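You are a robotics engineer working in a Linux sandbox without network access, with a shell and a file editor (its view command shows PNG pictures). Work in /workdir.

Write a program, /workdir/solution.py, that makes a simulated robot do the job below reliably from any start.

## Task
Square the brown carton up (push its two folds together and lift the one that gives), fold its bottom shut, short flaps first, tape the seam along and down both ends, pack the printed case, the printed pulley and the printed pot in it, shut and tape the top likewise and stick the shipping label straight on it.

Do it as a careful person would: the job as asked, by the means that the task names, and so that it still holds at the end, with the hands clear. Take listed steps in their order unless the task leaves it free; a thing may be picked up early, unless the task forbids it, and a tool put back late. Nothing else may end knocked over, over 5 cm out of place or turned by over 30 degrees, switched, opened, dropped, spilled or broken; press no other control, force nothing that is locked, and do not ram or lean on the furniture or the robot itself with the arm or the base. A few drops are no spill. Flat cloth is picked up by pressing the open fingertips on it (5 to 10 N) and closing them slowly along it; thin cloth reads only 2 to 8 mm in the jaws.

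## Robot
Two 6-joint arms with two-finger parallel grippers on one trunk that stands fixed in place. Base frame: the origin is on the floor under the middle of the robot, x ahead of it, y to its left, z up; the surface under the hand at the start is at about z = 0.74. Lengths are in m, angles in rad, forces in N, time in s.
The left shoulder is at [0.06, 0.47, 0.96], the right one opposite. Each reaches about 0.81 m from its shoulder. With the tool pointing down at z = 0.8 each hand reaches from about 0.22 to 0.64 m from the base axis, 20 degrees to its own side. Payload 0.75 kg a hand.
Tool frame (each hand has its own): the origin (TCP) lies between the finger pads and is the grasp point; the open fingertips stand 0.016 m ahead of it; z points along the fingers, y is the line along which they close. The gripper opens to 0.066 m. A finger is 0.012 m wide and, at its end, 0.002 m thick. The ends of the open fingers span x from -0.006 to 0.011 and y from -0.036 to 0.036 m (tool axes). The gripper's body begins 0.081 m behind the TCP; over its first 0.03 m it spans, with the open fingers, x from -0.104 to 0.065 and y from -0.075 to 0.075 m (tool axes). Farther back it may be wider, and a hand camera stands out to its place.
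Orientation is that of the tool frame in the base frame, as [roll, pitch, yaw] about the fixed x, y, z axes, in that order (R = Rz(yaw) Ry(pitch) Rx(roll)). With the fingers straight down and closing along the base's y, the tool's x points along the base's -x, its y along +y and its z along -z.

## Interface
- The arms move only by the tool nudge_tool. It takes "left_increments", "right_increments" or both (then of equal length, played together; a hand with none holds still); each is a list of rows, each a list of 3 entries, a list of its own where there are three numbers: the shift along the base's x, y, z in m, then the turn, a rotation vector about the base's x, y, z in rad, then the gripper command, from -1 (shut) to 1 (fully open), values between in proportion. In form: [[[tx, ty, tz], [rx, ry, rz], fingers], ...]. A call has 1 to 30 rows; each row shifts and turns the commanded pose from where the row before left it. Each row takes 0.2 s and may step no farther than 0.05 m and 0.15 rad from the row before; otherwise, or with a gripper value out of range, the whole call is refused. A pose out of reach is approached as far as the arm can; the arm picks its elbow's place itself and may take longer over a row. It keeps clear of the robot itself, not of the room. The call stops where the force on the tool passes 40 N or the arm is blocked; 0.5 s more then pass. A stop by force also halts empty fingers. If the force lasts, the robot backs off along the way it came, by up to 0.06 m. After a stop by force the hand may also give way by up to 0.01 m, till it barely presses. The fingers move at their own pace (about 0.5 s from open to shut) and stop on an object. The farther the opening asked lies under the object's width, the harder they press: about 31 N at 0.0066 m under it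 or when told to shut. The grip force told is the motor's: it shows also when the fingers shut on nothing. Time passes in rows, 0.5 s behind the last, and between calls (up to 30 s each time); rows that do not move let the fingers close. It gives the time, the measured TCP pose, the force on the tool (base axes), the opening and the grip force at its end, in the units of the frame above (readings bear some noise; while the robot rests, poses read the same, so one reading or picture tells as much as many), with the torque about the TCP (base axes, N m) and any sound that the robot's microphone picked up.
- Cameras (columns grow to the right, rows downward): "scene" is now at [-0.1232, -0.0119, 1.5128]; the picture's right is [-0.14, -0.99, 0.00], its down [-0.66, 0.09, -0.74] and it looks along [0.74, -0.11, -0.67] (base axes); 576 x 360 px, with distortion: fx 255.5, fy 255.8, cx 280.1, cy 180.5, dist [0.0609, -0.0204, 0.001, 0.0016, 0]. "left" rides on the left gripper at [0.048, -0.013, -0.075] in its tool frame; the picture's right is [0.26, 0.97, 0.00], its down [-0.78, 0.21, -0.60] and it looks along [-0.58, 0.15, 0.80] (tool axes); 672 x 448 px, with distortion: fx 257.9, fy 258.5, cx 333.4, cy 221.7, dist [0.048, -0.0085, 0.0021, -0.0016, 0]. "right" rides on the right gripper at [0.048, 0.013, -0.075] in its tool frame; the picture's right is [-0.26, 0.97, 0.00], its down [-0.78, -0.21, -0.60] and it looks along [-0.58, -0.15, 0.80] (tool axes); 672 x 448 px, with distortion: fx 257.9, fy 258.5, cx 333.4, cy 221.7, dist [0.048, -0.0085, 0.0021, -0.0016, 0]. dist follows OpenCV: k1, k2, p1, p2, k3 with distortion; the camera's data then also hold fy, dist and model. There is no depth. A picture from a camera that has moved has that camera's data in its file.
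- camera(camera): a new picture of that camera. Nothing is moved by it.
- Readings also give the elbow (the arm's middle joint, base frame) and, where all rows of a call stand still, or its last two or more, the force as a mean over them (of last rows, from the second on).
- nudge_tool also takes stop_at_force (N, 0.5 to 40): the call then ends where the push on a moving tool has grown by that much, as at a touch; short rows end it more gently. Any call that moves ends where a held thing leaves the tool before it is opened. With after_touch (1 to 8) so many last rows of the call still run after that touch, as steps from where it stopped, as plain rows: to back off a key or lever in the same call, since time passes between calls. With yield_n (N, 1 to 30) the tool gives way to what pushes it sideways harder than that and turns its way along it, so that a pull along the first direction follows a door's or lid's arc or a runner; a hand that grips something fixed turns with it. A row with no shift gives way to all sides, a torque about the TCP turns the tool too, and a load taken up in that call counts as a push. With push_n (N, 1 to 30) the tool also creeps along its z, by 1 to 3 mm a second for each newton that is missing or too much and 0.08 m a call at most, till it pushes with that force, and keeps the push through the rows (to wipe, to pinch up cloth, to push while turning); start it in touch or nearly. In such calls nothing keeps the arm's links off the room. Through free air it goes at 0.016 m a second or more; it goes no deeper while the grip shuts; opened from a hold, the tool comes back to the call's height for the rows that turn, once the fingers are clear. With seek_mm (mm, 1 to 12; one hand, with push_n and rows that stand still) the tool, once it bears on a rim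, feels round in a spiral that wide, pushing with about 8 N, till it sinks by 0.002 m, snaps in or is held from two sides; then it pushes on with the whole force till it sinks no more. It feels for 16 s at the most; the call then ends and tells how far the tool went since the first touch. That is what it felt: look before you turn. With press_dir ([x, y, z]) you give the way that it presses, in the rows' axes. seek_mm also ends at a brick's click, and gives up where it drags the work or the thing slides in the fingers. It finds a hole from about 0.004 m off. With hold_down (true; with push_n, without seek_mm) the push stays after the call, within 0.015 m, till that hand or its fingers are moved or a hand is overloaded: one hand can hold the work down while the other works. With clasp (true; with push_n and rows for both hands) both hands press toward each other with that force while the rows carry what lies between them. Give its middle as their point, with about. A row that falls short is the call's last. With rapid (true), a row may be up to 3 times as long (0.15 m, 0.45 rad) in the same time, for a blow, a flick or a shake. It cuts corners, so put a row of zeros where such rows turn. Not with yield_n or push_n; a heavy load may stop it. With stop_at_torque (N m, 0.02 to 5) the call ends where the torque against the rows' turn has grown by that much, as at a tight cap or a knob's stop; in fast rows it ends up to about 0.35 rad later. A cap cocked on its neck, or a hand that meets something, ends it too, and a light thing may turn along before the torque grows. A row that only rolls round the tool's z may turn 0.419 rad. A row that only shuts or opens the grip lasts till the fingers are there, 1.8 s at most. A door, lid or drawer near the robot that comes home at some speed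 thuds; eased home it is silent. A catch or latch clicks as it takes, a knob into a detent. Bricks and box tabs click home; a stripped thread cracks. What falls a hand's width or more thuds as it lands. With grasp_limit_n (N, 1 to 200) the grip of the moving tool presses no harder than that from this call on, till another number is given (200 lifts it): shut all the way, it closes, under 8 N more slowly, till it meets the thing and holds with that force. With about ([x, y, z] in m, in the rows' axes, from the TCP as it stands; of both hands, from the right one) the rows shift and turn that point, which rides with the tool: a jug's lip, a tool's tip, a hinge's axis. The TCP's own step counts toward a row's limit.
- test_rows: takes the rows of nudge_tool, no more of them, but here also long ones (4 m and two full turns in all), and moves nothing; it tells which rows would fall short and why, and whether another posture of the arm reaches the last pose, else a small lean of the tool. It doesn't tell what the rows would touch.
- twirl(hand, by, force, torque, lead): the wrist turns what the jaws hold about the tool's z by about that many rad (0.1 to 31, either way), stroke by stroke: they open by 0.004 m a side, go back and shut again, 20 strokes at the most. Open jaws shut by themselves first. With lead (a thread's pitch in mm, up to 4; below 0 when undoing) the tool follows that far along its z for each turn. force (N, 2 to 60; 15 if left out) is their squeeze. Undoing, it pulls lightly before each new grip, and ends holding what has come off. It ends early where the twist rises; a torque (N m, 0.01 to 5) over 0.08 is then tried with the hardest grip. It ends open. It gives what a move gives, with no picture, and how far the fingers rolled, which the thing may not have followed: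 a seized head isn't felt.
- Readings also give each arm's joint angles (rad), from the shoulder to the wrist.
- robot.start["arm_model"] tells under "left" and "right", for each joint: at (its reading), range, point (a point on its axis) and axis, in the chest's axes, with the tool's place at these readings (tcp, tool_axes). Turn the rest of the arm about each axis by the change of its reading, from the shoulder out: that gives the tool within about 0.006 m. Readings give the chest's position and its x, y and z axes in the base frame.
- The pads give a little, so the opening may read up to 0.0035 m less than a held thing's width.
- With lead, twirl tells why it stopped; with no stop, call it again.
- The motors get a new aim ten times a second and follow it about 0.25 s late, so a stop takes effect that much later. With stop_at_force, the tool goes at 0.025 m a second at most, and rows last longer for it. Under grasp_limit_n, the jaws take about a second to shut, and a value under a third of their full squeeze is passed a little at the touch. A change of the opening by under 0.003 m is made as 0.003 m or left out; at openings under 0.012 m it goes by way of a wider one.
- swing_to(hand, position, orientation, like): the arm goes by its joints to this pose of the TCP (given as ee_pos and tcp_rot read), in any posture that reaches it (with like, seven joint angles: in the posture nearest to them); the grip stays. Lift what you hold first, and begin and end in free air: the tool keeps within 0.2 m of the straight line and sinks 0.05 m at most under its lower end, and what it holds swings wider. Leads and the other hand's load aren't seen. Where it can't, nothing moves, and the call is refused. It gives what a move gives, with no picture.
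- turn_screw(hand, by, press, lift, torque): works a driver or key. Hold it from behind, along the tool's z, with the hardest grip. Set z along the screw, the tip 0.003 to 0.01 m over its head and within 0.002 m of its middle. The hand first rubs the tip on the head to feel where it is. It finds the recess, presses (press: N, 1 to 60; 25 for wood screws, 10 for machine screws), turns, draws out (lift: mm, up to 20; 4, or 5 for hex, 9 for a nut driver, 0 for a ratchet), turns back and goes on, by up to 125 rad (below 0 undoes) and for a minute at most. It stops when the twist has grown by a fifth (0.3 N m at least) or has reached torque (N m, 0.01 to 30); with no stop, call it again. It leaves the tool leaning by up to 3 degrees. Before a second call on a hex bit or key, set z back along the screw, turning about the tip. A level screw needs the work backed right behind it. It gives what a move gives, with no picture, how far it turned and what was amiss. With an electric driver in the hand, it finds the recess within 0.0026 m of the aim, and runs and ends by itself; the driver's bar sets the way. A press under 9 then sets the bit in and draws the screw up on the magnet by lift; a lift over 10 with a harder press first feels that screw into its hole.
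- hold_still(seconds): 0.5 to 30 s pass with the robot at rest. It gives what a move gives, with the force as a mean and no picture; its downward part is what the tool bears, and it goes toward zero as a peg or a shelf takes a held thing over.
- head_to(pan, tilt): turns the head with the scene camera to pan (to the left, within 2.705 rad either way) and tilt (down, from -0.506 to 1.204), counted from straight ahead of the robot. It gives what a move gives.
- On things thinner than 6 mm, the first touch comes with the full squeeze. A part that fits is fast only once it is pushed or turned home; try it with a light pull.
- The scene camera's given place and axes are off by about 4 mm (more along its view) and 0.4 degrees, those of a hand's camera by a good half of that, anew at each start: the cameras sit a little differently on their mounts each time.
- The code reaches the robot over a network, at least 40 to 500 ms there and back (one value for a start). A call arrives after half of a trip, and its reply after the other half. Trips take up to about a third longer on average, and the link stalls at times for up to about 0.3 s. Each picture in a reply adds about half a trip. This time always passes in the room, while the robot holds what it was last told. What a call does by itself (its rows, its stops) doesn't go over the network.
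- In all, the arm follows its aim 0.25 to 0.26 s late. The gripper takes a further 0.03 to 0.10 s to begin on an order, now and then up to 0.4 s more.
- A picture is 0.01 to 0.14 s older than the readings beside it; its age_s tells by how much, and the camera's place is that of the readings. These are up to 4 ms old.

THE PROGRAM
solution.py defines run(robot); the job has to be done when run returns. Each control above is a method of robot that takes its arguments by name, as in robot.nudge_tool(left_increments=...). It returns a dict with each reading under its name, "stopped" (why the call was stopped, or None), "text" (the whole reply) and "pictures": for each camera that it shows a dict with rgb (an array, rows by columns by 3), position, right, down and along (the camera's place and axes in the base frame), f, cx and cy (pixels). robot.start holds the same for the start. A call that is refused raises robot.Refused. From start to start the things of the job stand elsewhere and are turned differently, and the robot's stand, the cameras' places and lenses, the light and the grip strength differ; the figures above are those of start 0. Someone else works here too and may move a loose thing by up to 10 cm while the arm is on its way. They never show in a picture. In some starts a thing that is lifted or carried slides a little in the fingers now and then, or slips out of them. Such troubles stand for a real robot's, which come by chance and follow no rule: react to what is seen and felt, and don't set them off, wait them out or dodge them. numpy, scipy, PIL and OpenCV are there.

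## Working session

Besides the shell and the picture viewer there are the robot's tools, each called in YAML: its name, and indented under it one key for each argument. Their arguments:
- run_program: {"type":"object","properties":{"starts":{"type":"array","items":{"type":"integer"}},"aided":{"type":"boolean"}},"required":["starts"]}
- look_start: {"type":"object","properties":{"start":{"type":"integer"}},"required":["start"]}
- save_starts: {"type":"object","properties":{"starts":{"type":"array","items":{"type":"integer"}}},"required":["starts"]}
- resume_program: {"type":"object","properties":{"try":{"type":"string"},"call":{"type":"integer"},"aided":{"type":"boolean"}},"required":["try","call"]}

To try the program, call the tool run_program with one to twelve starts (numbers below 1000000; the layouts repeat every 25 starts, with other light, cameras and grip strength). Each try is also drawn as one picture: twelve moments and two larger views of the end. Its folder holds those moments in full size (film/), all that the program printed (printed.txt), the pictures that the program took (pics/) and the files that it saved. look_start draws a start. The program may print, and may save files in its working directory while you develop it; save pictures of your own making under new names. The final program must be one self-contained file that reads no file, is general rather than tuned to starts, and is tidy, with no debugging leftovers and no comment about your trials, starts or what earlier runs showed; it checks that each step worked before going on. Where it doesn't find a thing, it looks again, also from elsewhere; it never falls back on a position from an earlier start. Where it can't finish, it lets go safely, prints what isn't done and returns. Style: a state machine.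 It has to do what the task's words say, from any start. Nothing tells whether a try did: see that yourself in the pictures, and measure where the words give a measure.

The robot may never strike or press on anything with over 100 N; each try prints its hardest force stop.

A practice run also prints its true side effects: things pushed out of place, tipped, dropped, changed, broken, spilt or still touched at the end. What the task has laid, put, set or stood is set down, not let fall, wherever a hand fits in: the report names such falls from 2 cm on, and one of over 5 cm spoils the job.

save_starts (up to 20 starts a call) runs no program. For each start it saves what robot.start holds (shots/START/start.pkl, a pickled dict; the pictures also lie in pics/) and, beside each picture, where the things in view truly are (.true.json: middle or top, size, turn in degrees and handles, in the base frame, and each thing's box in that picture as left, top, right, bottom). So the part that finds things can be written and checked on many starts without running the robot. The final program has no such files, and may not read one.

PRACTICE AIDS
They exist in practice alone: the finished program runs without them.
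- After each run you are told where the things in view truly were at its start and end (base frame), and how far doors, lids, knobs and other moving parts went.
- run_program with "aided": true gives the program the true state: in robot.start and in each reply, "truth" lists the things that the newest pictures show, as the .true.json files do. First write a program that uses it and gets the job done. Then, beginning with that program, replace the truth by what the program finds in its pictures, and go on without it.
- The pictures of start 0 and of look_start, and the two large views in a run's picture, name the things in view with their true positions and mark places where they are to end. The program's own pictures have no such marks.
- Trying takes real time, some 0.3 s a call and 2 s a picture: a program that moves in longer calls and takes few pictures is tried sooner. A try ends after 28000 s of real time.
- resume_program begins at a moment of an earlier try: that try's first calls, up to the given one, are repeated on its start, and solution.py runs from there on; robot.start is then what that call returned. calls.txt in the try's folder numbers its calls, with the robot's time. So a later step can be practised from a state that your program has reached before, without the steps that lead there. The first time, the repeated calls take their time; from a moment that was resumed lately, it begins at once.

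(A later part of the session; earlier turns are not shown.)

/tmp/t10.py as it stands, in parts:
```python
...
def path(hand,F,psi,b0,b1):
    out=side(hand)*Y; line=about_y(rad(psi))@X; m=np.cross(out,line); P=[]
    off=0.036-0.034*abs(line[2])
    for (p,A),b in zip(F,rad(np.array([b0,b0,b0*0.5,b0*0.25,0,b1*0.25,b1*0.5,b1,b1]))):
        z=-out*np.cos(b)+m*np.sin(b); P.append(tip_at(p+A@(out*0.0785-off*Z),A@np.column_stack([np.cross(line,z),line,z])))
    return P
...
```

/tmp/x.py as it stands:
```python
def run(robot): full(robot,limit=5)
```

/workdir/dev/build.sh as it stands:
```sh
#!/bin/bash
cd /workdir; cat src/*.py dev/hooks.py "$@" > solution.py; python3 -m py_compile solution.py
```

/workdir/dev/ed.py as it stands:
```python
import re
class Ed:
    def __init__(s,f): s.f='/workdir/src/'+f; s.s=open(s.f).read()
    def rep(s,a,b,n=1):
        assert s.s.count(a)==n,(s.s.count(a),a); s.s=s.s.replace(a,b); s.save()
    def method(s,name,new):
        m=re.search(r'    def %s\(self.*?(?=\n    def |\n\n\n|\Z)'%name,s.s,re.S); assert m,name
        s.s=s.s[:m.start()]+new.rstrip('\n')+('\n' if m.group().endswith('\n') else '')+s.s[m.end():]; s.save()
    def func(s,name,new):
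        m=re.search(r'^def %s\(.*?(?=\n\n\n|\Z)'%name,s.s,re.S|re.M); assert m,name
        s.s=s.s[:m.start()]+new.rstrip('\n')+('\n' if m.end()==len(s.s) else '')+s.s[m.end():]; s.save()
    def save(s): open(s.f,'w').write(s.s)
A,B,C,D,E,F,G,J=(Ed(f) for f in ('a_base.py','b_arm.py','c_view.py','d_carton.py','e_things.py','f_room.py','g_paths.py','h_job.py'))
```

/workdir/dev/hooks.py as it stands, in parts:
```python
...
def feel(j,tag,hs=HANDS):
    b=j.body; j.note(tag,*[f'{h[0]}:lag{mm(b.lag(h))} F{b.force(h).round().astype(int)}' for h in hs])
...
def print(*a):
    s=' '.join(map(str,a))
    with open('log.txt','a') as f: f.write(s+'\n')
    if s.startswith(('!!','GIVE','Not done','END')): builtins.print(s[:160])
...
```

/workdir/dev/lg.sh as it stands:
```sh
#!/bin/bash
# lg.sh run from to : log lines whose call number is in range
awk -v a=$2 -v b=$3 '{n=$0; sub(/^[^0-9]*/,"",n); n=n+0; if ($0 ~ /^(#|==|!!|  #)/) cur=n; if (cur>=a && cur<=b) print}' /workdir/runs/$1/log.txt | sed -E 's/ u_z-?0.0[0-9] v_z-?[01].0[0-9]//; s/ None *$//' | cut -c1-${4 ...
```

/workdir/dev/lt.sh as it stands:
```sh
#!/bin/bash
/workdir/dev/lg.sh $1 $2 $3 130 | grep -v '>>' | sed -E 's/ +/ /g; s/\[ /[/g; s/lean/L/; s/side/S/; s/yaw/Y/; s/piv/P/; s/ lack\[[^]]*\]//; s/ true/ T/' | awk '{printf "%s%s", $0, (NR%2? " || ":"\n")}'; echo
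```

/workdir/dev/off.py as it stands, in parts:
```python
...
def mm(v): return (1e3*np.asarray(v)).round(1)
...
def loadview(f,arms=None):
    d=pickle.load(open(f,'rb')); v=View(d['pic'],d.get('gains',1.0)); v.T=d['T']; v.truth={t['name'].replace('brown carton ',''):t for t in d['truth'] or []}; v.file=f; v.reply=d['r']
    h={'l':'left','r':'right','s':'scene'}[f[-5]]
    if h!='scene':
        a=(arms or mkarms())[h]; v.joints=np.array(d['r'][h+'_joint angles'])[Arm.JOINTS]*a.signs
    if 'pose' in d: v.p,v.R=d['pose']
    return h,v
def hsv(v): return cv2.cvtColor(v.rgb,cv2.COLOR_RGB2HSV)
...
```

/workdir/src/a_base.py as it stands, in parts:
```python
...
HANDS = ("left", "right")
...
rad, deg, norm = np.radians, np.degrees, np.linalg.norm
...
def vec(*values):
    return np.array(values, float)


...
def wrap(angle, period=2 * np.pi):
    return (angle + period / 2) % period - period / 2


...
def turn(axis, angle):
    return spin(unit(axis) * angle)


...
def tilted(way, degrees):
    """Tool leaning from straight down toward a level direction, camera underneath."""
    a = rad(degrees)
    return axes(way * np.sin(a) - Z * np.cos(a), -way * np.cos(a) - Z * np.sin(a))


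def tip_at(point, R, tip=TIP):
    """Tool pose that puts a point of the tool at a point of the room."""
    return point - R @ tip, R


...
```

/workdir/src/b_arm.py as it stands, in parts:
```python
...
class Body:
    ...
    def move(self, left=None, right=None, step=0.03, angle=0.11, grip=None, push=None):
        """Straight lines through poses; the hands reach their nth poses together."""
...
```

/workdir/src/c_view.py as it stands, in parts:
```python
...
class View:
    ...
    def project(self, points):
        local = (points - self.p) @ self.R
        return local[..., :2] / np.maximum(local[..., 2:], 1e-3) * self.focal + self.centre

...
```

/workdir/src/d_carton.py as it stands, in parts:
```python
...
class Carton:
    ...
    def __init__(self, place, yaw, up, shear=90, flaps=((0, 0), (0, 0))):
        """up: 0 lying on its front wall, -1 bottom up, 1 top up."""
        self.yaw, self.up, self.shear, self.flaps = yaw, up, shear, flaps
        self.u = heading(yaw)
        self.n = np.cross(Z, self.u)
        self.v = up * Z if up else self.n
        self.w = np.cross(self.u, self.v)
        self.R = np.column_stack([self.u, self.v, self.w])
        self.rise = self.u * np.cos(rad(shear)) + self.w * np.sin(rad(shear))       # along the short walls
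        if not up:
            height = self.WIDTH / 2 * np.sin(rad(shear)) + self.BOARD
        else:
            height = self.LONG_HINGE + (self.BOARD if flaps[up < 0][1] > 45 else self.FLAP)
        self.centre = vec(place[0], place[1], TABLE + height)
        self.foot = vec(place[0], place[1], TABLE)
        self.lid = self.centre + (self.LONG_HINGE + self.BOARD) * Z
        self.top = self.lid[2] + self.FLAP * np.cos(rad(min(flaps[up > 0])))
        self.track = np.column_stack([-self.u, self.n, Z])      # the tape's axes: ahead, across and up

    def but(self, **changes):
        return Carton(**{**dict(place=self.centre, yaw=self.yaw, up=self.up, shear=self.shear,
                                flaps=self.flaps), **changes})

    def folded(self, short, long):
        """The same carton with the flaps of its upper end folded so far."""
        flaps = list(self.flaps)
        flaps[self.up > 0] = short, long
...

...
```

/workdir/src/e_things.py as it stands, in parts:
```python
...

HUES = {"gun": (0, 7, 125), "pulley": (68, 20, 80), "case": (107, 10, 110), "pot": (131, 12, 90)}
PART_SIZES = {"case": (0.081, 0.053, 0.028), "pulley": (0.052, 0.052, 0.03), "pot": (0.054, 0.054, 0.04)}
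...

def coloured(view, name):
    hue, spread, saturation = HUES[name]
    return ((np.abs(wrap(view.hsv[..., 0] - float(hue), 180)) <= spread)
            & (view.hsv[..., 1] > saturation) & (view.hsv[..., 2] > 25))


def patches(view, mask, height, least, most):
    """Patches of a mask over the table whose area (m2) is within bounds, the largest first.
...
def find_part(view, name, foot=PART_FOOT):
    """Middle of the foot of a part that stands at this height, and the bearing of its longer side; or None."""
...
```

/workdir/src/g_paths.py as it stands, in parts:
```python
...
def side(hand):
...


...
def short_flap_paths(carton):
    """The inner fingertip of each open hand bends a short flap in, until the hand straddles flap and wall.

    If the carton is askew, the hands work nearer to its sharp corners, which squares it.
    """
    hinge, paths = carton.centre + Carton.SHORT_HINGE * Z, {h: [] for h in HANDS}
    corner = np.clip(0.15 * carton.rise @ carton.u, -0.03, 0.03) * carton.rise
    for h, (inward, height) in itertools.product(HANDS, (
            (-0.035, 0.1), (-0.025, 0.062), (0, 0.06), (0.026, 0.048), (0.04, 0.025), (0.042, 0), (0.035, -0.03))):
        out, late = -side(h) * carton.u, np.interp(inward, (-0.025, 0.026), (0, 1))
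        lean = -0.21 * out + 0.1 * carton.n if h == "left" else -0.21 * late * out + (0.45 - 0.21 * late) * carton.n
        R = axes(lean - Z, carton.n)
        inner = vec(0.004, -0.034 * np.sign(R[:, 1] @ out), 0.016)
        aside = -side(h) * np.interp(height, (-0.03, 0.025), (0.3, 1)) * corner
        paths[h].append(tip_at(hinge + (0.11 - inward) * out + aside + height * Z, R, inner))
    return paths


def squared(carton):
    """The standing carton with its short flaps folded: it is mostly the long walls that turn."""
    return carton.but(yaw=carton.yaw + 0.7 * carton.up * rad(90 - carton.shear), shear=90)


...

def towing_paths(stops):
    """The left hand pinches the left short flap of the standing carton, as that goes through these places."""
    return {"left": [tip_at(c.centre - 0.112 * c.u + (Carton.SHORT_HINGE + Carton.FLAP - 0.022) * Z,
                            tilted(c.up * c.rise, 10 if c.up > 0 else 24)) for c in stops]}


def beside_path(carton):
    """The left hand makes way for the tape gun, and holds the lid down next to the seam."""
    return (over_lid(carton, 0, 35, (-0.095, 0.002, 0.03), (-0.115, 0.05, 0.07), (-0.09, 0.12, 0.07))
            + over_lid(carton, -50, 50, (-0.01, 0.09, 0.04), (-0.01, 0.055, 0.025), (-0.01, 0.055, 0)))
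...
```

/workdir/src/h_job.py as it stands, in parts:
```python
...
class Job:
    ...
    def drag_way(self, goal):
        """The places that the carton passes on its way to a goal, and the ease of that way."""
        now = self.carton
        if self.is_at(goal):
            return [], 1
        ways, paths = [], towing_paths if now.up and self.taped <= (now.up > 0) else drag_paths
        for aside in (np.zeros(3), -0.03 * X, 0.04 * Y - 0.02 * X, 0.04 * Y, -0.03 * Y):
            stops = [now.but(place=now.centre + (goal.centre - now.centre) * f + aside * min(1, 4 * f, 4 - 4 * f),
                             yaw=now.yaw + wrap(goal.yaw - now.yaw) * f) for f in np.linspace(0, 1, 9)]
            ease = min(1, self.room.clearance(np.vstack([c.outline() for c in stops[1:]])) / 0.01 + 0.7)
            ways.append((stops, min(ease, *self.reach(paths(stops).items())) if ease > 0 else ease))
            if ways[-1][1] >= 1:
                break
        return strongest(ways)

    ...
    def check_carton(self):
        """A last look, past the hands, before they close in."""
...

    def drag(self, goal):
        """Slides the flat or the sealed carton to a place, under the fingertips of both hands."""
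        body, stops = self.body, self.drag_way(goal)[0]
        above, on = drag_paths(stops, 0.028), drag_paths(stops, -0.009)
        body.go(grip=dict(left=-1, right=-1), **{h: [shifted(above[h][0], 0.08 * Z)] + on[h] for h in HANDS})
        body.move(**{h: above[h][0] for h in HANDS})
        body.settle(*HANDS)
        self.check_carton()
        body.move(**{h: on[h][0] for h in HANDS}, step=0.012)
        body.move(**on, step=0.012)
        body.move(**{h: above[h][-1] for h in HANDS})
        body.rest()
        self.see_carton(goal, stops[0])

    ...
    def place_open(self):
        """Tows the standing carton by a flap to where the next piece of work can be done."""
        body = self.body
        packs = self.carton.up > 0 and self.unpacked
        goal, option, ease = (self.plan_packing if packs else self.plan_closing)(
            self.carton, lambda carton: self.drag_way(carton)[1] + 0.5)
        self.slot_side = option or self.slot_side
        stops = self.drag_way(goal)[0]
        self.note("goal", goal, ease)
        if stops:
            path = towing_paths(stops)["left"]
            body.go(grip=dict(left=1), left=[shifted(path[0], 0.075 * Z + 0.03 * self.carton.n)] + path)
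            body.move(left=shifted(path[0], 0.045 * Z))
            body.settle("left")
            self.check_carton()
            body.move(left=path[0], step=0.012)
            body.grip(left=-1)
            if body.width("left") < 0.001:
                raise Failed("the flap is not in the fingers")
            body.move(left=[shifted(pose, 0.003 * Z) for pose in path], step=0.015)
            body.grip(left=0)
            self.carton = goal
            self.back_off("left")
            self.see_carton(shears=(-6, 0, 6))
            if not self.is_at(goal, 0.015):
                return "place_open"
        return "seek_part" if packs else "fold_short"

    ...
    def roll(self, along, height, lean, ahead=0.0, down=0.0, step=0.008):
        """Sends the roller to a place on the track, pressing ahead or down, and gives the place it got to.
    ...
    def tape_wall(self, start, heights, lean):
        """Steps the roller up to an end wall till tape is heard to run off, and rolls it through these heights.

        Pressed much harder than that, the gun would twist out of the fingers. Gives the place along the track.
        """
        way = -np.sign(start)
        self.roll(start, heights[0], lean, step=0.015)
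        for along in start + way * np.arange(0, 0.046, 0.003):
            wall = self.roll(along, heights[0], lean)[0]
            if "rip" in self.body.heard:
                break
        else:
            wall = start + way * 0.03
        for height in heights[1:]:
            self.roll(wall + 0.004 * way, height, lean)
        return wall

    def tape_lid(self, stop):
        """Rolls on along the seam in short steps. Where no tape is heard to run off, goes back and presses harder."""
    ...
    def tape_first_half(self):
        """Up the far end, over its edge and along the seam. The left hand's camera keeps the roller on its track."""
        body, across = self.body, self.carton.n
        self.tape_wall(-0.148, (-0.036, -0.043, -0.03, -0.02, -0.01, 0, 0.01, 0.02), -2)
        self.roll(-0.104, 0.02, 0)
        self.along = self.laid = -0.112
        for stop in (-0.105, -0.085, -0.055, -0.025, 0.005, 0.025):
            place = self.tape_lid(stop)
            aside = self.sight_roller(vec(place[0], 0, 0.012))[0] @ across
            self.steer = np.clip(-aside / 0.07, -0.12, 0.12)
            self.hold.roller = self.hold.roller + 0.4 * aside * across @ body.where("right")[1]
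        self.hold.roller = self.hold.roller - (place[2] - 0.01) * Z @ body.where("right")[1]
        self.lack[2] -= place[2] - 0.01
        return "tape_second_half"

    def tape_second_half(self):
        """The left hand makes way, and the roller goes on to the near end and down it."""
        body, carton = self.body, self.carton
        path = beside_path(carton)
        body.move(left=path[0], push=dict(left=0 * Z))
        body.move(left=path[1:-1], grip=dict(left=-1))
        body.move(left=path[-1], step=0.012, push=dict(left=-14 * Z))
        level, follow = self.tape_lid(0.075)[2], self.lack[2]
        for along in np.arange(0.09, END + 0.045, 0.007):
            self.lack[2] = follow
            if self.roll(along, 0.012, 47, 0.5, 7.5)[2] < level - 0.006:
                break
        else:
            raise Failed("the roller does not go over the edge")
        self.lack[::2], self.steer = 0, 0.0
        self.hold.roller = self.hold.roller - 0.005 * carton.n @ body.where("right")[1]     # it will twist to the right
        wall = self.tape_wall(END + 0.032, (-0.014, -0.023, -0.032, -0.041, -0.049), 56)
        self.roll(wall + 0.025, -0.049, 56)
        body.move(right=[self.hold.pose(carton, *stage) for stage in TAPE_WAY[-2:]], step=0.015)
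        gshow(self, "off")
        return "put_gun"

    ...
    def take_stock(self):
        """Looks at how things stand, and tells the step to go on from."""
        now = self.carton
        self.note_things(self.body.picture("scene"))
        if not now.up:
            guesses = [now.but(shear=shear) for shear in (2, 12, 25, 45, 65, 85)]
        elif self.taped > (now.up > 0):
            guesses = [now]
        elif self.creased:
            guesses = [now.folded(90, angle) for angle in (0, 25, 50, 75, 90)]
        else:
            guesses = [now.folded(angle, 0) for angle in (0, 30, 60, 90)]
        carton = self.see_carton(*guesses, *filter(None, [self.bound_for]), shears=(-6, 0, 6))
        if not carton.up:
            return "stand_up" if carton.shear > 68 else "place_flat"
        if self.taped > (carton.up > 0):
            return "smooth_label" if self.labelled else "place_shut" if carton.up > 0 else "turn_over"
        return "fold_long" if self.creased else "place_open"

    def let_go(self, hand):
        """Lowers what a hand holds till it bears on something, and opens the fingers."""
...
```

```bash
cd /workdir; cat > /tmp/m1.py <<'EOF'
exec(open('/workdir/dev/off.py').read())
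import re
old=coloured
def new(view,name):
    hue, spread, saturation = HUES[name]
    h,s,v=np.moveaxis(view.hsv.astype(np.float32),2,0)
    return (np.abs(wrap(h-hue,180))<=spread)&((s>saturation)|(s*v>45*255))&(v>25)
G=globals()
rows=[]
for run in sorted(glob.glob('/workdir/runs/13[0-3]_start*'))+sorted(glob.glob('/workdir/runs/12[5-9]_start*')):
    log=open(run+'/log.txt').read() if os.path.exists(run+'/log.txt') else ''
    fs=sorted(glob.glob(run+'/*_l.pkl'),key=lambda f:int(os.path.basename(f).split('_')[0]))
    out=[]
    for f in fs[8:]:
        h,v=loadview(f)
        for name in PART_SIZES:
            t=v.truth.get('printed '+name)
            if not t: continue
            c=vec(*t['centre'])
            if abs(c[2]-0.765)>0.012 or norm(c-v.p)>0.26: continue
            px=v.project(c)
            if not(100<px[0]<570 and 40<px[1]<400): continue
            r=[]
            for fn in (old,new):
                G['coloured']=fn; x=find_part(v,name)
                r.append(None if x is None else (x[0]-c)[:2])
            if (r[0] is None)!=(r[1] is None) or (r[0] is not None and norm(r[0]-r[1])>0.0015):
                out.append((os.path.basename(f),name,[None if a is None else mm(a) for a in r]))
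    print(os.path.basename(run),len(fs),out[:5],flush=True)
EOF
OMP_NUM_THREADS=1 timeout 500 python3 /tmp/m1.py 2>&1 | cut -c1-420
```

```text
130_start25 36 [('311_l.pkl', 'case', [array([ -4.5, -12.9]), array([-3.1, -2.1])]), ('336_l.pkl', 'case', [array([ -4.8, -11.7]), array([-3.1, -4.5])])]
130_start27 36 [('281_l.pkl', 'case', [array([ -5.7, -14.6]), array([-0.5, -3. ])]), ('304_l.pkl', 'case', [array([ -5.1, -12.3]), array([-1.5, -2.8])]), ('328_l.pkl', 'case', [array([ -6.2, -12.6]), array([-1.3, -3. ])])]
130_start28 62 []
130_start29 44 [('440_l.pkl', 'case', [None, array([ 0.3, -3.3])]), ('462_l.pkl', 'case', [None, array([ 0.1, -4.7])]), ('485_l.pkl', 'case', [None, array([ 0.2, -3. ])])]
130_start30 36 []
130_start31 35 [('298_l.pkl', 'case', [array([-4.5,  7.7]), array([-6.6,  6.6])]), ('302_l.pkl', 'case', [array([-3.,  7.]), array([-7.1,  6.1])])]
131_start30 1 []
132_start32 36 []
132_start33 35 []
132_start34 35 [('305_l.pkl', 'case', [array([-10.5, -18.2]), array([-1.6,  1.1])]), ('329_l.pkl', 'case', [array([-11.4, -17.6]), array([-1.7,  1.4])]), ('355_l.pkl', 'case', [array([-12.4, -19. ]), array([-1.6,  0.7])])]
132_start35 36 [('320_l.pkl', 'case', [array([-4.2, -9.8]), array([ 0.2, -0.3])]), ('345_l.pkl', 'case', [array([-3.5, -8.3]), array([0.3, 0.5])]), ('367_l.pkl', 'case', [array([-4.3, -9. ]), array([0.4, 0.3])])]
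132_start36 35 [('300_l.pkl', 'case', [array([ 4. , -2.8]), array([4. , 0.1])]), ('320_l.pkl', 'case', [array([ 3.9, -3.5]), array([4.1, 0.6])]), ('345_l.pkl', 'case', [array([ 4.1, -3.2]), array([ 4.2, -1.1])])]
132_start40 23 []
133_start37 35 [('321_l.pkl', 'case', [None, array([-0.2, -7.4])]), ('346_l.pkl', 'case', [array([-14.4, -16.6]), array([ 0.2, -6.9])]), ('372_l.pkl', 'case', [None, array([ 0.3, -6.4])])]
133_start38 35 []
133_start39 35 [('331_l.pkl', 'case', [array([1.8, 9. ]), array([ 2. , 11.1])])]
133_start41 35 []
133_start42 42 []
133_start43 37 [('268_l.pkl', 'case', [array([ -7.7, -11.3]), array([-3.3,  4.3])]), ('272_l.pkl', 'case', [array([-10.5,  -4.7]), array([-0.6,  1.2])]), ('275_l.pkl', 'case', [None, array([-0.7,  1.8])]), ('289_l.pkl', 'case', [array([ -8.3, -10.5]), array([-3.9,  5.2])]), ('293_l.pkl', 'case', [array([-9.5, -4.7]), array([-0.4,  1.7])])]
133_start57 35 []
133_start65 8 []
125_start19 0 []
126_start23 0 []
127_start23 0 []
128_start23 1 []
129_start23 0 []
```

```bash
cd /workdir; cat > /tmp/e.py <<'EOF'
exec(open('/workdir/dev/ed.py').read())
E.rep('''HUES = {"gun": (0, 7, 125), "pulley": (68, 20, 80), "case": (107, 10, 110), "pot": (131, 12, 90)}''',
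'''HUES = {"gun": (0, 7, 125), "pulley": (68, 20, 80), "case": (107, 10, 110), "pot": (131, 12, 90)}      # hue, spread, saturation''')
E.func('coloured','''def coloured(view, name):
    """Where a thing's colour shows. The parts' flat tops may glare, which makes them pale but bright."""
    middle, spread, least = HUES[name]
    hue, saturation, value = np.moveaxis(view.hsv.astype(np.float32), 2, 0)
    glare = (saturation * value > 45 * 255) & (name in PART_SIZES)
    return (np.abs(wrap(hue - middle, 180)) <= spread) & ((saturation > least) | glare) & (value > 25)
''')
EOF
python3 /tmp/e.py; tail -25 dev/hooks.py; for r in runs/13[23]_start*; do echo $r; awk '/== .* fold_short/{f=1} f{print} /== .* (fold_long|recover)/{f=0}' $r/log.txt | grep -E "check|see|FAIL|0\.00" | sed -E 's/ u_z-?0.0[0-9] v_z-?[01].0[0-9]//; s/l:lag.*T:/T:/' | head -7 | cut -c1-120; done | head -120
```

```text
        c,R,th=t; o+=f' c{mm(c)} y{deg(bearing(R[:,0])):.0f} uz{R[2,0]:.2f} wz{R[2,2]:.2f} s{th:.0f}'
        for h in HANDS:
            p,S=b.where(h); o+=f' {h[0]}:'+''.join(str(mm(R.T@(p+S@vec(0.004,y,0.016)-c))) for y in (-0.034,0.034))+f'F{(R.T@b.force(h)).round().astype(int)}'
    print(o)
def resync(j,n):
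    b=j.body; b.take(b.robot.start); b.robot.n=n
    for a in b.arms.values(): a.goal=a.q; a.push=np.zeros(3); a.way=np.zeros(6); a.sent=a.pose(a.q-a.offset)
def true_roller(j):
    r=j.body.robot; c,Rc,th=true_carton(r.T,r.seen); u=unit(Rc[:,0]*LEVEL); u=u*np.sign(u@j.carton.u); n=np.cross(Z,u); g,G=true_gun(j); x=g+G@ROLLER-c-0.054*Z
    return vec(-x@u,x@n,x[2])
def centre_roller(j,gain=0.6):
    e=true_roller(j)[1]; j.hold.roller=j.hold.roller+gain*e*j.body.goal('right')[1].T@j.carton.n
import builtins, traceback
def print(*a):
    s=' '.join(map(str,a))
    with open('log.txt','a') as f: f.write(s+'\n')
    if s.startswith(('!!','GIVE','Not done','END')): builtins.print(s[:160])
def full(robot,resume=None,until=None,limit=4,prep=None):
    j,st=begin(robot,resume)
    if prep: st=prep(j) or st
    try: print('END',steps(j,st,until,limit))
    except Exception: print('!! CRASH',traceback.format_exc()[-150:]); print(' ',traceback.format_exc())
def wall_b(j):
    K=j.carton; v=j.body.picture('scene'); K2,s=locate([v],K,0.02,6)
    print('END wallB',(100*tape_on(v,K2.lid-END*K2.u-np.outer(np.arange(0.006,0.061,0.006),Z),K2.n)).round().astype(int))
runs/132_start32
#95 check 0.946  T:[377 -61 867] y-29 s79
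#96 2 T:[375 -61 867] y-29 s80 B24/22/-2/-1
#97 4 T:[376 -58 867] y-31 s87 B79/79/-2/-2
#98 6 T:[375 -60 867] y-35 s91 B127/125/-2/-2
#99 0.0078 0.0078 T:[374 -59 868] y-38 s98 B172/172/-1/-1
#104 see C[370 -61]y-39s88 0.653  T:[372 -59 866] y-38 s90 B?/91/-1/?
runs/132_start33
#83 check 0.922  T:[375 -79 867] y-30 s80
#84 2 T:[372 -79 867] y-30 s82 B26/27/-1/-1
#85 4 T:[374 -79 867] y-32 s87 B71/81/-2/-2
#86 6 T:[374 -79 867] y-33 s90 B120/123/-1/-2
#87 0.0072 0.0079 T:[373 -80 867] y-36 s94 B172/172/1/-1
#92 see C[372 -81]y-37s90 0.638  T:[374 -82 866] y-35 s91 B?/91/1/?
#391 check 0.922  T:[432 -81 792] y158 s88 B90/90/90/?
runs/132_start34
#96 check 0.903  T:[367 -58 867] y-25 s81
#97 2 T:[366 -60 867] y-25 s83 B27/22/-1/-1
#98 4 T:[365 -58 867] y-26 s87 B71/81/-2/-2
#99 6 T:[365 -59 867] y-29 s91 B120/119/-2/-2
#100 0.0075 0.0073 T:[369 -62 867] y-32 s97 B172/172/-1/-1
#105 see C[368 -58]y-31s90 0.654  T:[369 -63 867] y-31 s90 B?/95/-1/?
#377 check 0.9  T:[441 -94 792] y150 s87 B90/90/?/90
runs/132_start35
#96 check 0.9  T:[394 -74 866] y-30 s77
#97 2 T:[391 -72 867] y-30 s85 B24/16/0/-1
#98 4 T:[389 -71 867] y-31 s88 B72/81/-0/-1
#99 6 T:[388 -71 867] y-35 s93 B113/130/-0/-1
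#100 0.0071 0.0080 T:[396 -74 867] y-40 s97 B172/172/-0/-1
#105 see C[397 -73]y-39s86 0.583  T:[400 -77 866] y-40 s90 B?/102/-0/?
#386 check 0.981  T:[417 -69 792] y152 s87 B97/99/90/?
runs/132_start36
#91 check 0.948  T:[360 -70 867] y-25 s78
#92 2 T:[362 -70 867] y-25 s83 B24/19/-0/-1
#93 4 T:[362 -69 867] y-27 s87 B81/81/-2/-2
#94 6 T:[362 -70 867] y-32 s93 B129/125/-2/-2
#95 0.0082 0.0074 T:[363 -70 867] y-35 s98 B172/172/-2/-1
#100 see C[366 -65]y-36s90 0.638  T:[362 -68 867] y-36 s90 B?/91/-1/?
#367 check 0.919  T:[435 -92 792] y152 s88 B90/90/90/?
runs/132_start40
#95 check 0.938  T:[410 -82 867] y-30 s80
#96 2 T:[411 -84 867] y-30 s84 B26/20/0/-1
#97 4 T:[412 -83 867] y-31 s88 B80/79/-2/-2
#98 6 T:[412 -84 867] y-35 s92 B131/122/-2/-2
#99 0.0081 0.0074 T:[411 -84 867] y-39 s97 B172/172/-1/-1
#104 see C[410 -80]y-41s88 0.673  T:[410 -82 867] y-40 s90 B?/91/-1/?
runs/133_start37
#116 check 0.864  T:[356 -68 867] y-20 s78
#117 2 T:[350 -66 867] y-20 s84 B28/15/-1/-1
#118 4 T:[350 -63 867] y-21 s87 B76/73/-2/-2
#119 6 T:[351 -64 867] y-25 s91 B120/134/-2/-2
#120 0.0076 0.0084 T:[358 -66 867] y-27 s94 B172/172/-1/-1
#124 see C[362 -68]y-29s88 0.665  T:[361 -70 867] y-29 s90 B?/93/-1/?
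#394 check 0.974  T:[424 -68 792] y151 s87 B90/90/?/90
runs/133_start38
#90 check 0.851  T:[358 -71 867] y-20 s79
#91 2 T:[356 -72 867] y-20 s84 B27/23/-0/-2
#92 4 T:[357 -70 867] y-22 s87 B79/79/-2/-2
#93 6 T:[358 -71 867] y-26 s91 B120/118/-2/-2
#94 0.0074 0.0076 T:[358 -73 867] y-30 s98 B172/172/-1/-1
#98 see C[359 -69]y-28s90 0.635  T:[361 -75 866] y-28 s90 B?/96/-1/?
#357 check 0.952  T:[426 -86 792] y150 s88 B90/90/90/?
runs/133_start39
#85 check 0.848  T:[383 -79 867] y-25 s80
#86 2 T:[381 -79 867] y-25 s87 B21/17/0/-1
#87 4 T:[382 -78 867] y-27 s89 B83/82/0/-1
#88 6 T:[383 -78 867] y-31 s93 B131/115/0/-1
#89 0.0080 0.0066 T:[382 -79 868] y-35 s98 B172/172/-1/-1
#94 see C[380 -69]y-34s88 0.662  T:[380 -79 866] y-34 s90 B?/92/-1/?
#351 check 0.906  T:[415 -88 792] y151 s90 B96/94/91/?
runs/133_start41
#94 check 0.874  T:[358 -68 866] y-19 s78
#95 2 T:[358 -69 866] y-18 s82 B24/19/-1/-0
#96 4 T:[358 -64 866] y-21 s88 B88/79/-2/-2
#97 6 T:[358 -65 866] y-25 s93 B132/126/-1/-2
#98 0.0086 0.0084 T:[360 -67 868] y-27 s96 B172/172/-0/-1
#102 see C[356 -61]y-28s89 0.58  T:[359 -66 866] y-27 s90 B?/102/-0/?
#356 check 0.98  T:[425 -68 793] y151 s88 B94/92/?/?
runs/133_start42
#99 check 0.969  T:[367 -82 866] y-23 s74
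#100 2 T:[375 -86 867] y-23 s81 B17/24/-1/-1
#101 4 T:[376 -85 867] y-26 s88 B78/82/-1/-2
#102 6 T:[375 -86 867] y-31 s92 B131/123/-1/-2
#103 0.0089 0.0081 T:[372 -84 868] y-34 s98 B172/172/-1/-1
#107 see C[379 -73]y-34s86 0.622  T:[370 -81 867] y-35 s88 B?/93/-1/?
#496 check 0.972  T:[422 -93 792] y153 s87 B90/90/?/90
runs/133_start43
#92 check 0.967  T:[361 -69 866] y-21 s80
#93 2 T:[362 -70 867] y-20 s87 B25/20/0/-1
#94 4 T:[363 -68 867] y-21 s88 B81/78/0/-1
#95 6 T:[364 -67 867] y-24 s92 B125/114/0/-1
#96 0.0078 0.0063 T:[366 -68 867] y-27 s96 B172/172/0/-1
#100 see C[366 -67]y-25s92 0.617  T:[364 -70 866] y-25 s90 B?/96/0/?
runs/133_start57
#112 check 0.924  T:[363 -62 866] y-19 s78
#113 2 T:[355 -61 866] y-18 s88 B25/14/1/-1
#114 4 T:[355 -60 866] y-19 s89 B80/80/1/-1
#115 6 T:[357 -58 866] y-23 s93 B112/127/1/-1
#116 0.0065 0.0074 T:[363 -61 867] y-26 s98 B172/172/1/-1
#120 see C[364 -64]y-25s88 0.619  T:[366 -63 867] y-24 s90 B?/92/1/?
#373 check 0.933  T:[437 -65 792] y149 s87 B90/90/90/?
runs/133_start65
#102 check 0.854  T:[406 -78 867] y-23 s78
#103 2 T:[398 -78 867] y-23 s90 B26/16/0/-1
#104 4 T:[393 -73 867] y-22 s94 B70/49/-1/-4
#105 6 T:[394 -70 866] y-22 s94 B75/69/-3/-6
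#106 0.0046 0.0000 T:[408 -73 867] y-26 s92 B165/39/-1/-1
!! FAILED 107 fold_short the right arm falls short of its path
```

```bash
cd /workdir; cat > /tmp/e.py <<'EOF'
exec(open('/workdir/dev/ed.py').read())
G.rep("np.clip(0.15 * carton.rise @ carton.u, -0.03, 0.03)","np.clip(0.09 * carton.rise @ carton.u, -0.018, 0.018)")
EOF
python3 /tmp/e.py; echo "def run(robot): full(robot,('133_start65',97),'fold_long',limit=0)" > /tmp/x.py; dev/build.sh /tmp/x.py; dev/lg.sh 133_start65 90 135
```

```text
#97 see C[405 -73]y-24s78 0.589  T:[405 -73 867] y-28 s90
== #97 t=179 fold_short
#102 check 0.854  T:[406 -78 867] y-23 s78
#103 2 l:lag[-7 -1  7] F[-11  20  -3] r:lag[ 6 -4 13] F[-11 -10  -2]  T:[398 -78 867] y-23 s90 B26/16/0/-1
#104 4 l:lag[-6 -8 22] F[  4 -19  13] r:lag[ 7  0 21] F[22 12 12]  T:[393 -73 867] y-22 s94 B70/49/-1/-4
#105 6 l:lag[ -4 -16  45] F[  2 -20  20] r:lag[ 3 14 43] F[18 15 19]  T:[394 -70 866] y-22 s94 B75/69/-3/-6
#106 0.0046 0.0000 l:lag[-3 -8 32] F[  1 -10  16] r:lag[ 7  5 40] F[ 4  3 12]  T:[408 -73 867] y-26 s92 B165/39/-1/-1
  #107>> right hand out of reach, approached as far as the arm can: row 1 (row 1: the arm can't take that pose from this posture; short by 0.0 m and 0
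!! FAILED 107 fold_short the right arm falls short of its path
== #107 t=198 recover
== #115 t=216 take_stock
#116 feeder [ 707 -216  815] 1.42
#117 see C[367 -60]y-26s86 0.541  T:[368 -66 867] y-25 s90 B?/39/-1/?
== #117 t=216 place_open
#117 goal C[410 -60]y-30s86 0.0404  T:[368 -66 867] y-25 s90 B?/39/-1/?
#120 check 0.974  T:[368 -65 866] y-25 s89 B91/39/-1/-1
!! FAILED 122 place_open the flap is not in the fingers
== #122 t=228 recover
== #129 t=240 take_stock
#130 feeder [ 707 -216  815] 1.4
#131 see C[365 -60]y-26s88 0.554  T:[368 -66 867] y-25 s90 B?/39/-1/?
== #131 t=240 place_open
#131 goal C[410 -60]y-30s88 0.0244  T:[368 -66 867] y-25 s90 B?/39/-1/?
#134 check 0.978  T:[368 -65 866] y-25 s89 B91/39/-1/-1
```

resume_program:
  try: "runs/133_start65"
  call: 97
  aided: true

```text
start 65: the program ran to its end; ended at 209 s after 15 calls; force stops 0; side effects: none; picture: runs/134_start65/film.png
truly, at the start (base frame, m): brown carton middle [0.497, -0.026, 0.742], turned -89.0 degrees; printed case middle [0.69, 0.215, 0.763], turned 67.0 degrees; brown carton inside top [0.453, -0.026, 0.818], turned -89.0 degrees; printed pulley middle [0.607, 0.261, 0.764], turned 61.0 degrees; printed pot middle [0.524, 0.307, 0.769], turned 61.0 degrees; shipping label middle [0.704, -0.215, 0.815], turned -90.0 degrees; brown carton back bottom flap middle [0.41, -0.176, 0.751], turned to 0.0 degrees (shut 90.0, open 0.0); brown carton front bottom flap middle [0.408, -0.026, 0.742], turned to 0.0 degrees (shut 90.0, open 0.0); brown carton left bottom flap middle [0.412, 0.009, 0.748], turned to 0.0 degrees (shut 90.0, open 0.0); brown carton back wall middle [0.499, -0.175, 0.751], turned to 178.0 degrees (shut 90.0, open 0.0); brown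 carton left wall middle [0.497, 0.01, 0.748], turned to 2.0 degrees (shut 90.0, open 0.0); parts board middle [0.607, 0.261, 0.744], turned 61.0 degrees; brown carton back top flap middle [0.588, -0.174, 0.751], turned to 0.0 degrees (shut 90.0, open 0.0); brown carton left top flap middle [0.582, 0.01, 0.748], turned to 0.0 degrees (shut 90.0, open 0.0); brown carton front top flap middle [0.586, -0.025, 0.742], turned to 0.0 degrees (shut 90.0, open 0.0); red tape gun middle [0.545, -0.375, 0.769], turned 0.0 degrees
truly, at the end (base frame, m): brown carton middle [0.367, -0.143, 0.866], turned -28.0 degrees; printed case middle [0.69, 0.215, 0.763], turned 67.0 degrees; brown carton inside top [0.403, -0.076, 0.911], turned -28.0 degrees; printed pulley middle [0.607, 0.261, 0.764], turned 61.0 degrees; printed pot middle [0.524, 0.307, 0.769], turned 61.0 degrees; shipping label middle [0.704, -0.215, 0.815], turned -90.0 degrees; brown carton front bottom flap middle [0.366, -0.144, 0.955], turned to -0.7 degrees (shut 90.0, open 0.0); brown carton right bottom flap middle [0.468, -0.11, 0.911], turned to 93.0 degrees (shut 90.0, open 0.0)
truly, parts that move: brown carton back bottom flap turns from 90 (shut) to 0 (open) degrees: 0 at the start, -8.1 to 0.3 on the way, -1.4 at the end; brown carton front bottom flap turns from 90 (shut) to 0 (open) degrees: 0 at the start, -2.1 to 0.4 on the way, -0.7 at the end; brown carton left bottom flap turns from 90 (shut) to 0 (open) degrees: 0 at the start, -1.3 to 172 on the way, 93.2 at the end; brown carton back wall turns from 90 (shut) to 0 (open) degrees: 178 at the start, 45 to 178 on the way, 90.4 at the end; brown carton left wall turns from 90 (shut) to 0 (open) degrees: 2 at the start, 2 to 135 on the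 way, 89.6 at the end; brown carton back top flap turns from 90 (shut) to 0 (open) degrees: 0 at the start, -0.4 to 2.2 on the way, 2.2 at the end; brown carton left top flap turns from 90 (shut) to 0 (open) degrees: 0 at the start, 0 to 0 on the way, 0 at the end; brown carton front top flap turns from 90 (shut) to 0 (open) degrees: 0 at the start, 0 to 1.5 on the way, 0.9 at the end
END fold_long
```

```bash
cd /workdir; dev/lg.sh 134_start65 90 135; echo "def run(robot): full(robot,('130_start30',86),'fold_long',limit=0)" > /tmp/x.py; dev/build.sh /tmp/x.py
```

```text
#103 check 0.87  T:[406 -78 867] y-23 s78
#104 2 l:lag[-6 -1  6] F[-10  18   0] r:lag[ 5 -5  9] F[-16 -12  -4]  T:[405 -78 867] y-23 s81 B25/22/-1/-1
#105 4 l:lag[ 2 -1 17] F[  6 -15  11] r:lag[ 1  3 16] F[13  8  7]  T:[407 -76 867] y-25 s87 B74/74/-2/-2
#106 6 l:lag[3 0 6] F[  6 -18   4] r:lag[-1  6 12] F[4 4 9]  T:[406 -77 866] y-27 s89 B130/119/-2/-2
#107 0.0080 0.0073 l:lag[2 1 3] F[  6 -17   6] r:lag[0 2 7] F[-2 -1  5]  T:[405 -78 866] y-28 s94 B172/172/-1/-1
#112 see C[399 -70]y-29s88 0.653  T:[404 -77 866] y-28 s90 B?/93/-1/?
== #112 t=209 fold_long
END fold_long
```

resume_program:
  try: "runs/130_start30"
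  call: 86
  aided: true

```text
start 30: the program ran to its end; ended at 192 s after 16 calls; force stops 0; side effects: none; picture: runs/135_start30/film.png
truly, at the start (base frame, m): brown carton middle [0.377, 0.071, 0.742], turned -113.0 degrees; printed case middle [0.564, 0.456, 0.763], turned 137.0 degrees; brown carton inside top [0.335, 0.088, 0.818], turned -113.0 degrees; printed pulley middle [0.493, 0.394, 0.764], turned 131.0 degrees; printed pot middle [0.422, 0.331, 0.769], turned 131.0 degrees; shipping label middle [0.565, -0.132, 0.815], turned -97.0 degrees; parts board middle [0.493, 0.394, 0.744], turned 131.0 degrees; brown carton back bottom flap middle [0.237, -0.033, 0.751], turned to 0.0 degrees (shut 90.0, open 0.0); brown carton back wall middle [0.318, -0.067, 0.751], turned to 178.0 degrees (shut 90.0, open 0.0); brown carton front bottom flap middle [0.295, 0.105, 0.742], turned to 0.0 degrees (shut 90.0, open 0.0); brown carton left bottom flap middle [0.312, 0.136, 0.748], turned to 0.0 degrees (shut 90.0, open 0.0); brown carton left wall middle [0.39, 0.103, 0.748], turned to 2.0 degrees (shut 90.0, open 0.0); brown carton back top flap middle [0.4, -0.102, 0.751], turned to 0.0 degrees (shut 90.0, open 0.0); brown carton front top flap middle [0.458, 0.036, 0.742], turned to 0.0 degrees (shut 90.0, open 0.0); brown carton left top flap middle [0.469, 0.07, 0.748], turned to 0.0 degrees (shut 90.0, open 0.0); label feeder middle [0.591, -0.136, 0.777], turned -97.0 degrees
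truly, at the end (base frame, m): brown carton middle [0.328, -0.1, 0.866], turned -29.0 degrees; printed case middle [0.564, 0.456, 0.763], turned 137.0 degrees; brown carton inside top [0.366, -0.033, 0.911], turned -29.0 degrees; printed pulley middle [0.493, 0.394, 0.764], turned 131.0 degrees; printed pot middle [0.422, 0.331, 0.769], turned 131.0 degrees; shipping label middle [0.565, -0.132, 0.815], turned -97.0 degrees; brown carton front bottom flap middle [0.328, -0.101, 0.955], turned to -1.4 degrees (shut 90.0, open 0.0); red tape gun middle [0.454, -0.332, 0.769], turned 19.0 degrees
truly, parts that move: brown carton back bottom flap turns from 90 (shut) to 0 (open) degrees: 0 at the start, -1.8 to 0 on the way, -1.4 at the end; brown carton back wall turns from 90 (shut) to 0 (open) degrees: 178 at the start, 89.3 to 178 on the way, 91.1 at the end; brown carton front bottom flap turns from 90 (shut) to 0 (open) degrees: 0 at the start, -2.3 to 0.2 on the way, -1.4 at the end; brown carton left bottom flap turns from 90 (shut) to 0 (open) degrees: 0 at the start, 0 to 0 on the way, 0 at the end; brown carton left wall turns from 90 (shut) to 0 (open) degrees: 2 at the start, 2 to 90.7 on the way, 88.9 at the end; brown carton back top flap turns from 90 (shut) to 0 (open) degrees: 0 at the start, 0 to 0 on the way, 0 at the end; brown carton front top flap turns from 90 (shut) to 0 (open) degrees: 0 at the start, -0.1 to 2 on the way, 0.8 at the end; brown carton left top flap turns from 90 (shut) to 0 (open) degrees: 0 at the start, 0 to 0 on the way, 0 at the end
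END fold_long
```

```bash
cd /workdir; dev/lg.sh 135_start30 80 135; for r in 130_start30 130_start25 130_start27 130_start28 130_start29 130_start31; do echo $r; awk '/== .* fold_short/{f=1} f{print} /== .* (fold_long|recover)/{f=0}' runs/$r/log.txt | grep -E "check|see" | sed -E 's/ u_z-?0.0[0-9] v_z-?[01].0[0-9]//; s/l:lag.*T:/T:/' | head -2 | cut -c1-120; done
```

```text
#93 check 0.926  T:[370 -37 866] y-25 s75
#94 2 l:lag[-6 -2  6] F[-9 13  3] r:lag[ 7 -6  9] F[-12 -14  -3]  T:[367 -37 867] y-24 s78 B?/20/-2/-2
#95 4 l:lag[ 4 -2 13] F[ 2 -6 14] r:lag[ 2  3 17] F[12  7  9]  T:[369 -34 866] y-26 s87 B?/75/-2/-2
#96 6 l:lag[ 3 -1  6] F[ 1 -4  8] r:lag[0 4 8] F[3 4 7]  T:[369 -35 866] y-27 s89 B?/123/-2/-2
#97 0.0083 0.0080 l:lag[4 1 2] F[ 3 -3  8] r:lag[1 0 2] F[2 2 7]  T:[367 -34 866] y-29 s91 B?/172/-1/-2
#102 see C[359 -30]y-32s88 0.596 
== #102 t=191 fold_long
END fold_long
130_start30
#93 check 0.933  T:[370 -37 867] y-25 s75
#144 check 0.961  T:[360 -23 867] y-23 s80 B34/34/-13/-11
130_start25
#91 check 0.959  T:[387 -47 866] y-30 s78
#100 see C[382 -44]y-31s88 0.688 
130_start27
#85 check 0.965  T:[390 -50 866] y-30 s76
#94 see C[392 -51]y-31s88 0.683 
130_start28
#85 check 0.951  T:[373 -67 866] y-30 s79
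#94 see C[372 -62]y-31s87 0.623  T:[373 -67 867] y-31 s90 B?/95/-1/?
130_start29
#83 check 0.901  T:[386 -91 867] y-30 s77
#92 see C[388 -91]y-30s89 0.626  T:[388 -92 867] y-31 s90 B?/91/-1/?
130_start31
#122 check 0.973  T:[392 -50 866] y-30 s77
#131 see C[390 -49]y-29s88 0.672 
```

```bash
cd /workdir; cat > /tmp/e.py <<'EOF'
exec(open('/workdir/dev/ed.py').read())
G.rep('''    """The standing carton with its short flaps folded: it is mostly the long walls that turn."""
    return carton.but(yaw=carton.yaw + 0.7 * carton.up''','''    """The standing carton as folding its short flaps leaves it."""
    return carton.but(yaw=carton.yaw + 0.4 * carton.up''')
G.func('towing_paths','''def towing_paths(stops):
    """The left hand pinches a flap of the standing carton, as that goes through these places.

    It takes the near short flap; if that is bent in, the long one on its side.
    """
    return {"left": [tip_at(c.centre + 0.077 * c.n + 0.104 * Z, tilted(c.u, 20)) if c.upper_flaps[0] else
                     tip_at(c.centre - 0.112 * c.u + 0.1 * Z, tilted(c.up * c.rise, 10 if c.up > 0 else 24))
                     for c in stops]}
''')
D.rep('''        self.top = self.lid[2] + self.FLAP * np.cos(rad(min(flaps[up > 0])))''','''        self.upper_flaps = flaps[up > 0]
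        self.top = self.lid[2] + self.FLAP * np.cos(rad(min(self.upper_flaps)))''')
J.rep('''        return "seek_part" if packs else "fold_short"''','''        return "seek_part" if packs else "fold_long" if self.creased else "fold_short"''')
J.rep('''        self.check_carton()
        for k in (2, 4, 6):
            body.move(**{h: paths[h][k:k + 2] for h in HANDS}, step=0.012)
            feel(self, k)
''','''        self.check_carton()
        self.carton = self.carton.folded(60, 0)
        for k in (2, 4, 6):
            body.move(**{h: paths[h][k:k + 2] for h in HANDS}, step=0.012)
            feel(self, k)
''')
J.rep('''        else:
            guesses = [now.folded(angle, 0) for angle in (0, 30, 60, 90)]''','''        else:
            guesses = [now.folded(angle, 0) for angle in ((10, 35, 60, 90) if now.upper_flaps[0] else (0,))]''')
J.rep('''        return "fold_long" if self.creased else "place_open"

    def let_go''','''        return "fold_long" if carton.upper_flaps[1] > 0 else "place_open"

    def let_go''')
EOF
python3 /tmp/e.py; grep -n "== .*tape\|== .*gun" runs/133_start42/log.txt | head; dev/lt.sh 133_start42 135 185
```

```text
60:== #126 t=225 take_gun
64:== #146 t=260 aim_gun
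70:== #151 t=263 tape_first_half
122:== #200 t=309 put_gun
123:== #214 t=338 check_tape
136:== #238 t=377 take_gun
140:== #257 t=410 aim_gun
146:== #262 t=412 tape_first_half
192:== #307 t=450 tape_second_half
223:== #340 t=488 put_gun
#136 gun width 0.0252 12.2 || == #146 t=260 aim_gun
#147 [-150 35] at[-148 0 42] st0 T[-157 16 32] L8 S-6 Y-2 P57 M-0.03 w21.8 || #148 [-150 35] at[-149 2 39] st0 T[-158 16 28] L7 S-6 Y-0 P57 M0.20 w21.8
#149 sight [0 12 -7] -5.41 0.67 || #150 [-150 35] at[-150 -1 37] st0 T[-158 -2 32] L7 S0 Y2 P57 M0.13 w21.8
#151 sight [0 0 -1] -0.541 0.682 || == #151 t=263 tape_first_half
#152 [-148 -36] at[-147 3 -36] st0 T[-154 3 -40] L-1 S-0 Y1 P57 M0.02 w21.8 || #153 [-148 -36] at[-147 1 -41] st0 T[-154 3 -44] L-1 S0 Y-1 P57 M0.11 w21.8
#154 [-145 -36] at[-146 -2 -40] st0 T[-153 -3 -44] L-2 S1 Y-0 P57 M0.00 w21.8 || #155 [-142 -36] at[-142 -1 -36] st0 T[-150 -3 -38] L-1 S1 Y2 P57 M-0.01 w21.8
#156 [-139 -36] at[-139 1 -37] st0 T[-147 -2 -40] L-1 S1 Y2 P57 M0.25 w21.8 || #157 [-136 -36] at[-136 1 -37] st0 T[-143 -2 -40] L-1 S1 Y2 P57 M0.25 w21.8
#158 [-133 -36] at[-134 0 -37] st0 T[-141 -2 -39] L-1 S1 Y2 P57 M0.15 w21.8 || #159 [-130 -36] at[-131 -1 -36] st0 T[-138 -3 -39] L-1 S1 Y2 P57 M0.23 w21.8
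#160 [-127 -36] at[-127 0 -36] st0 T[-134 -2 -38] L-1 S1 Y2 P57 M0.22 w21.8 || #161 [-124 -36] at[-124 1 -36] st0 T[-132 -1 -38] L-1 S1 Y2 P57 M0.25 w21.8
#162 [-121 -36] at[-122 0 -36] st0 T[-127 0 -39] L-2 S1 Y-0 P57 M0.24 w21.8 || #163 [-118 -36] at[-121 0 -35] st0 T[-129 -5 -39] L-1 S1 Y4 P57 M0.10 w21.8
#164 [-115 -36] at[-120 -2 -37] st0 T[-129 -5 -41] L0 S1 Y3 P57 M-0.12 w21.8 || #165 [-112 -36] at[-117 -2 -36] st0 T[-128 -3 -40] L1 S1 Y1 P57 M-0.27 w21.8
#166 [-109 -36] at[-113 -2 -36] st0 T[-129 -2 -41] L3 S1 Y0 P57 M-0.34 w21.8 || #167 [-106 -36] at[-110 -1 -36] st0 T[-129 -1 -42] L4 S1 Y1 P57 M-0.43 w22.2
#168 [-103 -36] at[-106 0 -36] st0 T[-130 -1 -41] L6 S1 Y1 P57 M-0.46 w22.6 || #169 [-114 -43] at[-106 3 -38] st0 T[-129 3 -43] L4 S0 Y0 P57 M-0.19 w22.6
#170 [-114 -30] at[-106 1 -27] st0 T[-128 3 -33] L4 S-0 Y-1 P57 M-0.28 w22.6 || #171 [-114 -20] at[-110 0 -19] st0 T[-128 3 -25] L2 S-0 Y-2 P57 M-0.20 w22.2
#172 [-114 -10] at[-111 0 -10] st0 T[-127 3 -16] L2 S-0 Y-2 P57 M-0.18 w22.2 || #173 [-114 0] at[-112 0 1] st0 T[-127 3 -5] L1 S0 Y-4 P57 M-0.18 w21.8
#174 [-114 10] at[-113 0 10] st0 T[-123 1 5] L-0 S0 Y-0 P57 M-0.14 w21.8 || #175 [-114 20] at[-114 -1 22] st0 T[-123 1 16] L-1 S0 Y-2 P57 M0.05 w21.8
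#176 [-104 20] at[-104 1 14] st0 T[-115 -2 9] L2 S1 Y3 P57 M0.25 w21.8 || #177 [-102 12] at[-111 -12 -6] st0 T[-128 -10 -11] L8 S3 Y-1 P57 rip M-0.34 w21.8
#178 sight [0 -13 0] 4.32 0.738 || #179 [-92 12] at[-100 -6 -13] st7 T[-130 -4 -19] L12 S3 Y-6 P57 rip M-0.63 w22.6
#180 [-82 12] at[-91 -4 -22] st7 T[-128 -3 -26] L14 S4 Y-6 P56 rip M-0.82 w23.3 || #181 sight [0 -9 0] 9.19 0.517
#182 [-72 12] at[-85 -3 -26] st7 T[-127 -5 -28] L17 S6 Y-1 P55 M-1.17 w24.1 || #183 [-62 12] at[-79 -2 -28] st7 T[-129 -9 -28] L19 S8 Y1 P54 M-1.71 w25.5
#184 [-52 12] at[-72 -1 -27] st7 T[-126 -8 -28] L20 S8 Y1 P54 M-1.77 w28.1 || #185 sight [0 -8 0] 6.49 0.325
```

```bash
cd /workdir; cat > /tmp/e.py <<'EOF'
exec(open('/workdir/dev/ed.py').read())
J.rep('''            if "rip" in self.body.heard:
                self.laid = self.along
''','''            if place[2] < 0 and self.along < -0.06:     # it has slipped back off the edge
                self.lack[2] = 0
                self.roll(place[0], 0.025, 0)
                place = self.roll(self.along + 0.008, 0.02, 0)
            elif "rip" in self.body.heard:
                self.laid = self.along
''')
J.rep('''        self.roll(-0.104, 0.02, 0)
        self.along = self.laid = -0.112
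''','''        self.roll(-0.1, 0.02, 0)
        self.along = self.laid = -0.108
''')
J.rep("for stop in (-0.105, -0.085, -0.055, -0.025, 0.005, 0.025):","for stop in (-0.1, -0.08, -0.05, -0.02, 0.005, 0.02):")
J.rep("level, follow = self.tape_lid(0.075)[2], self.lack[2]","level, follow = self.tape_lid(0.075)[2], self.lack[2]")
EOF
python3 /tmp/e.py; echo "def run(robot): full(robot,limit=5)" > /tmp/x.py; dev/build.sh /tmp/x.py
```

```text
(no output)
```

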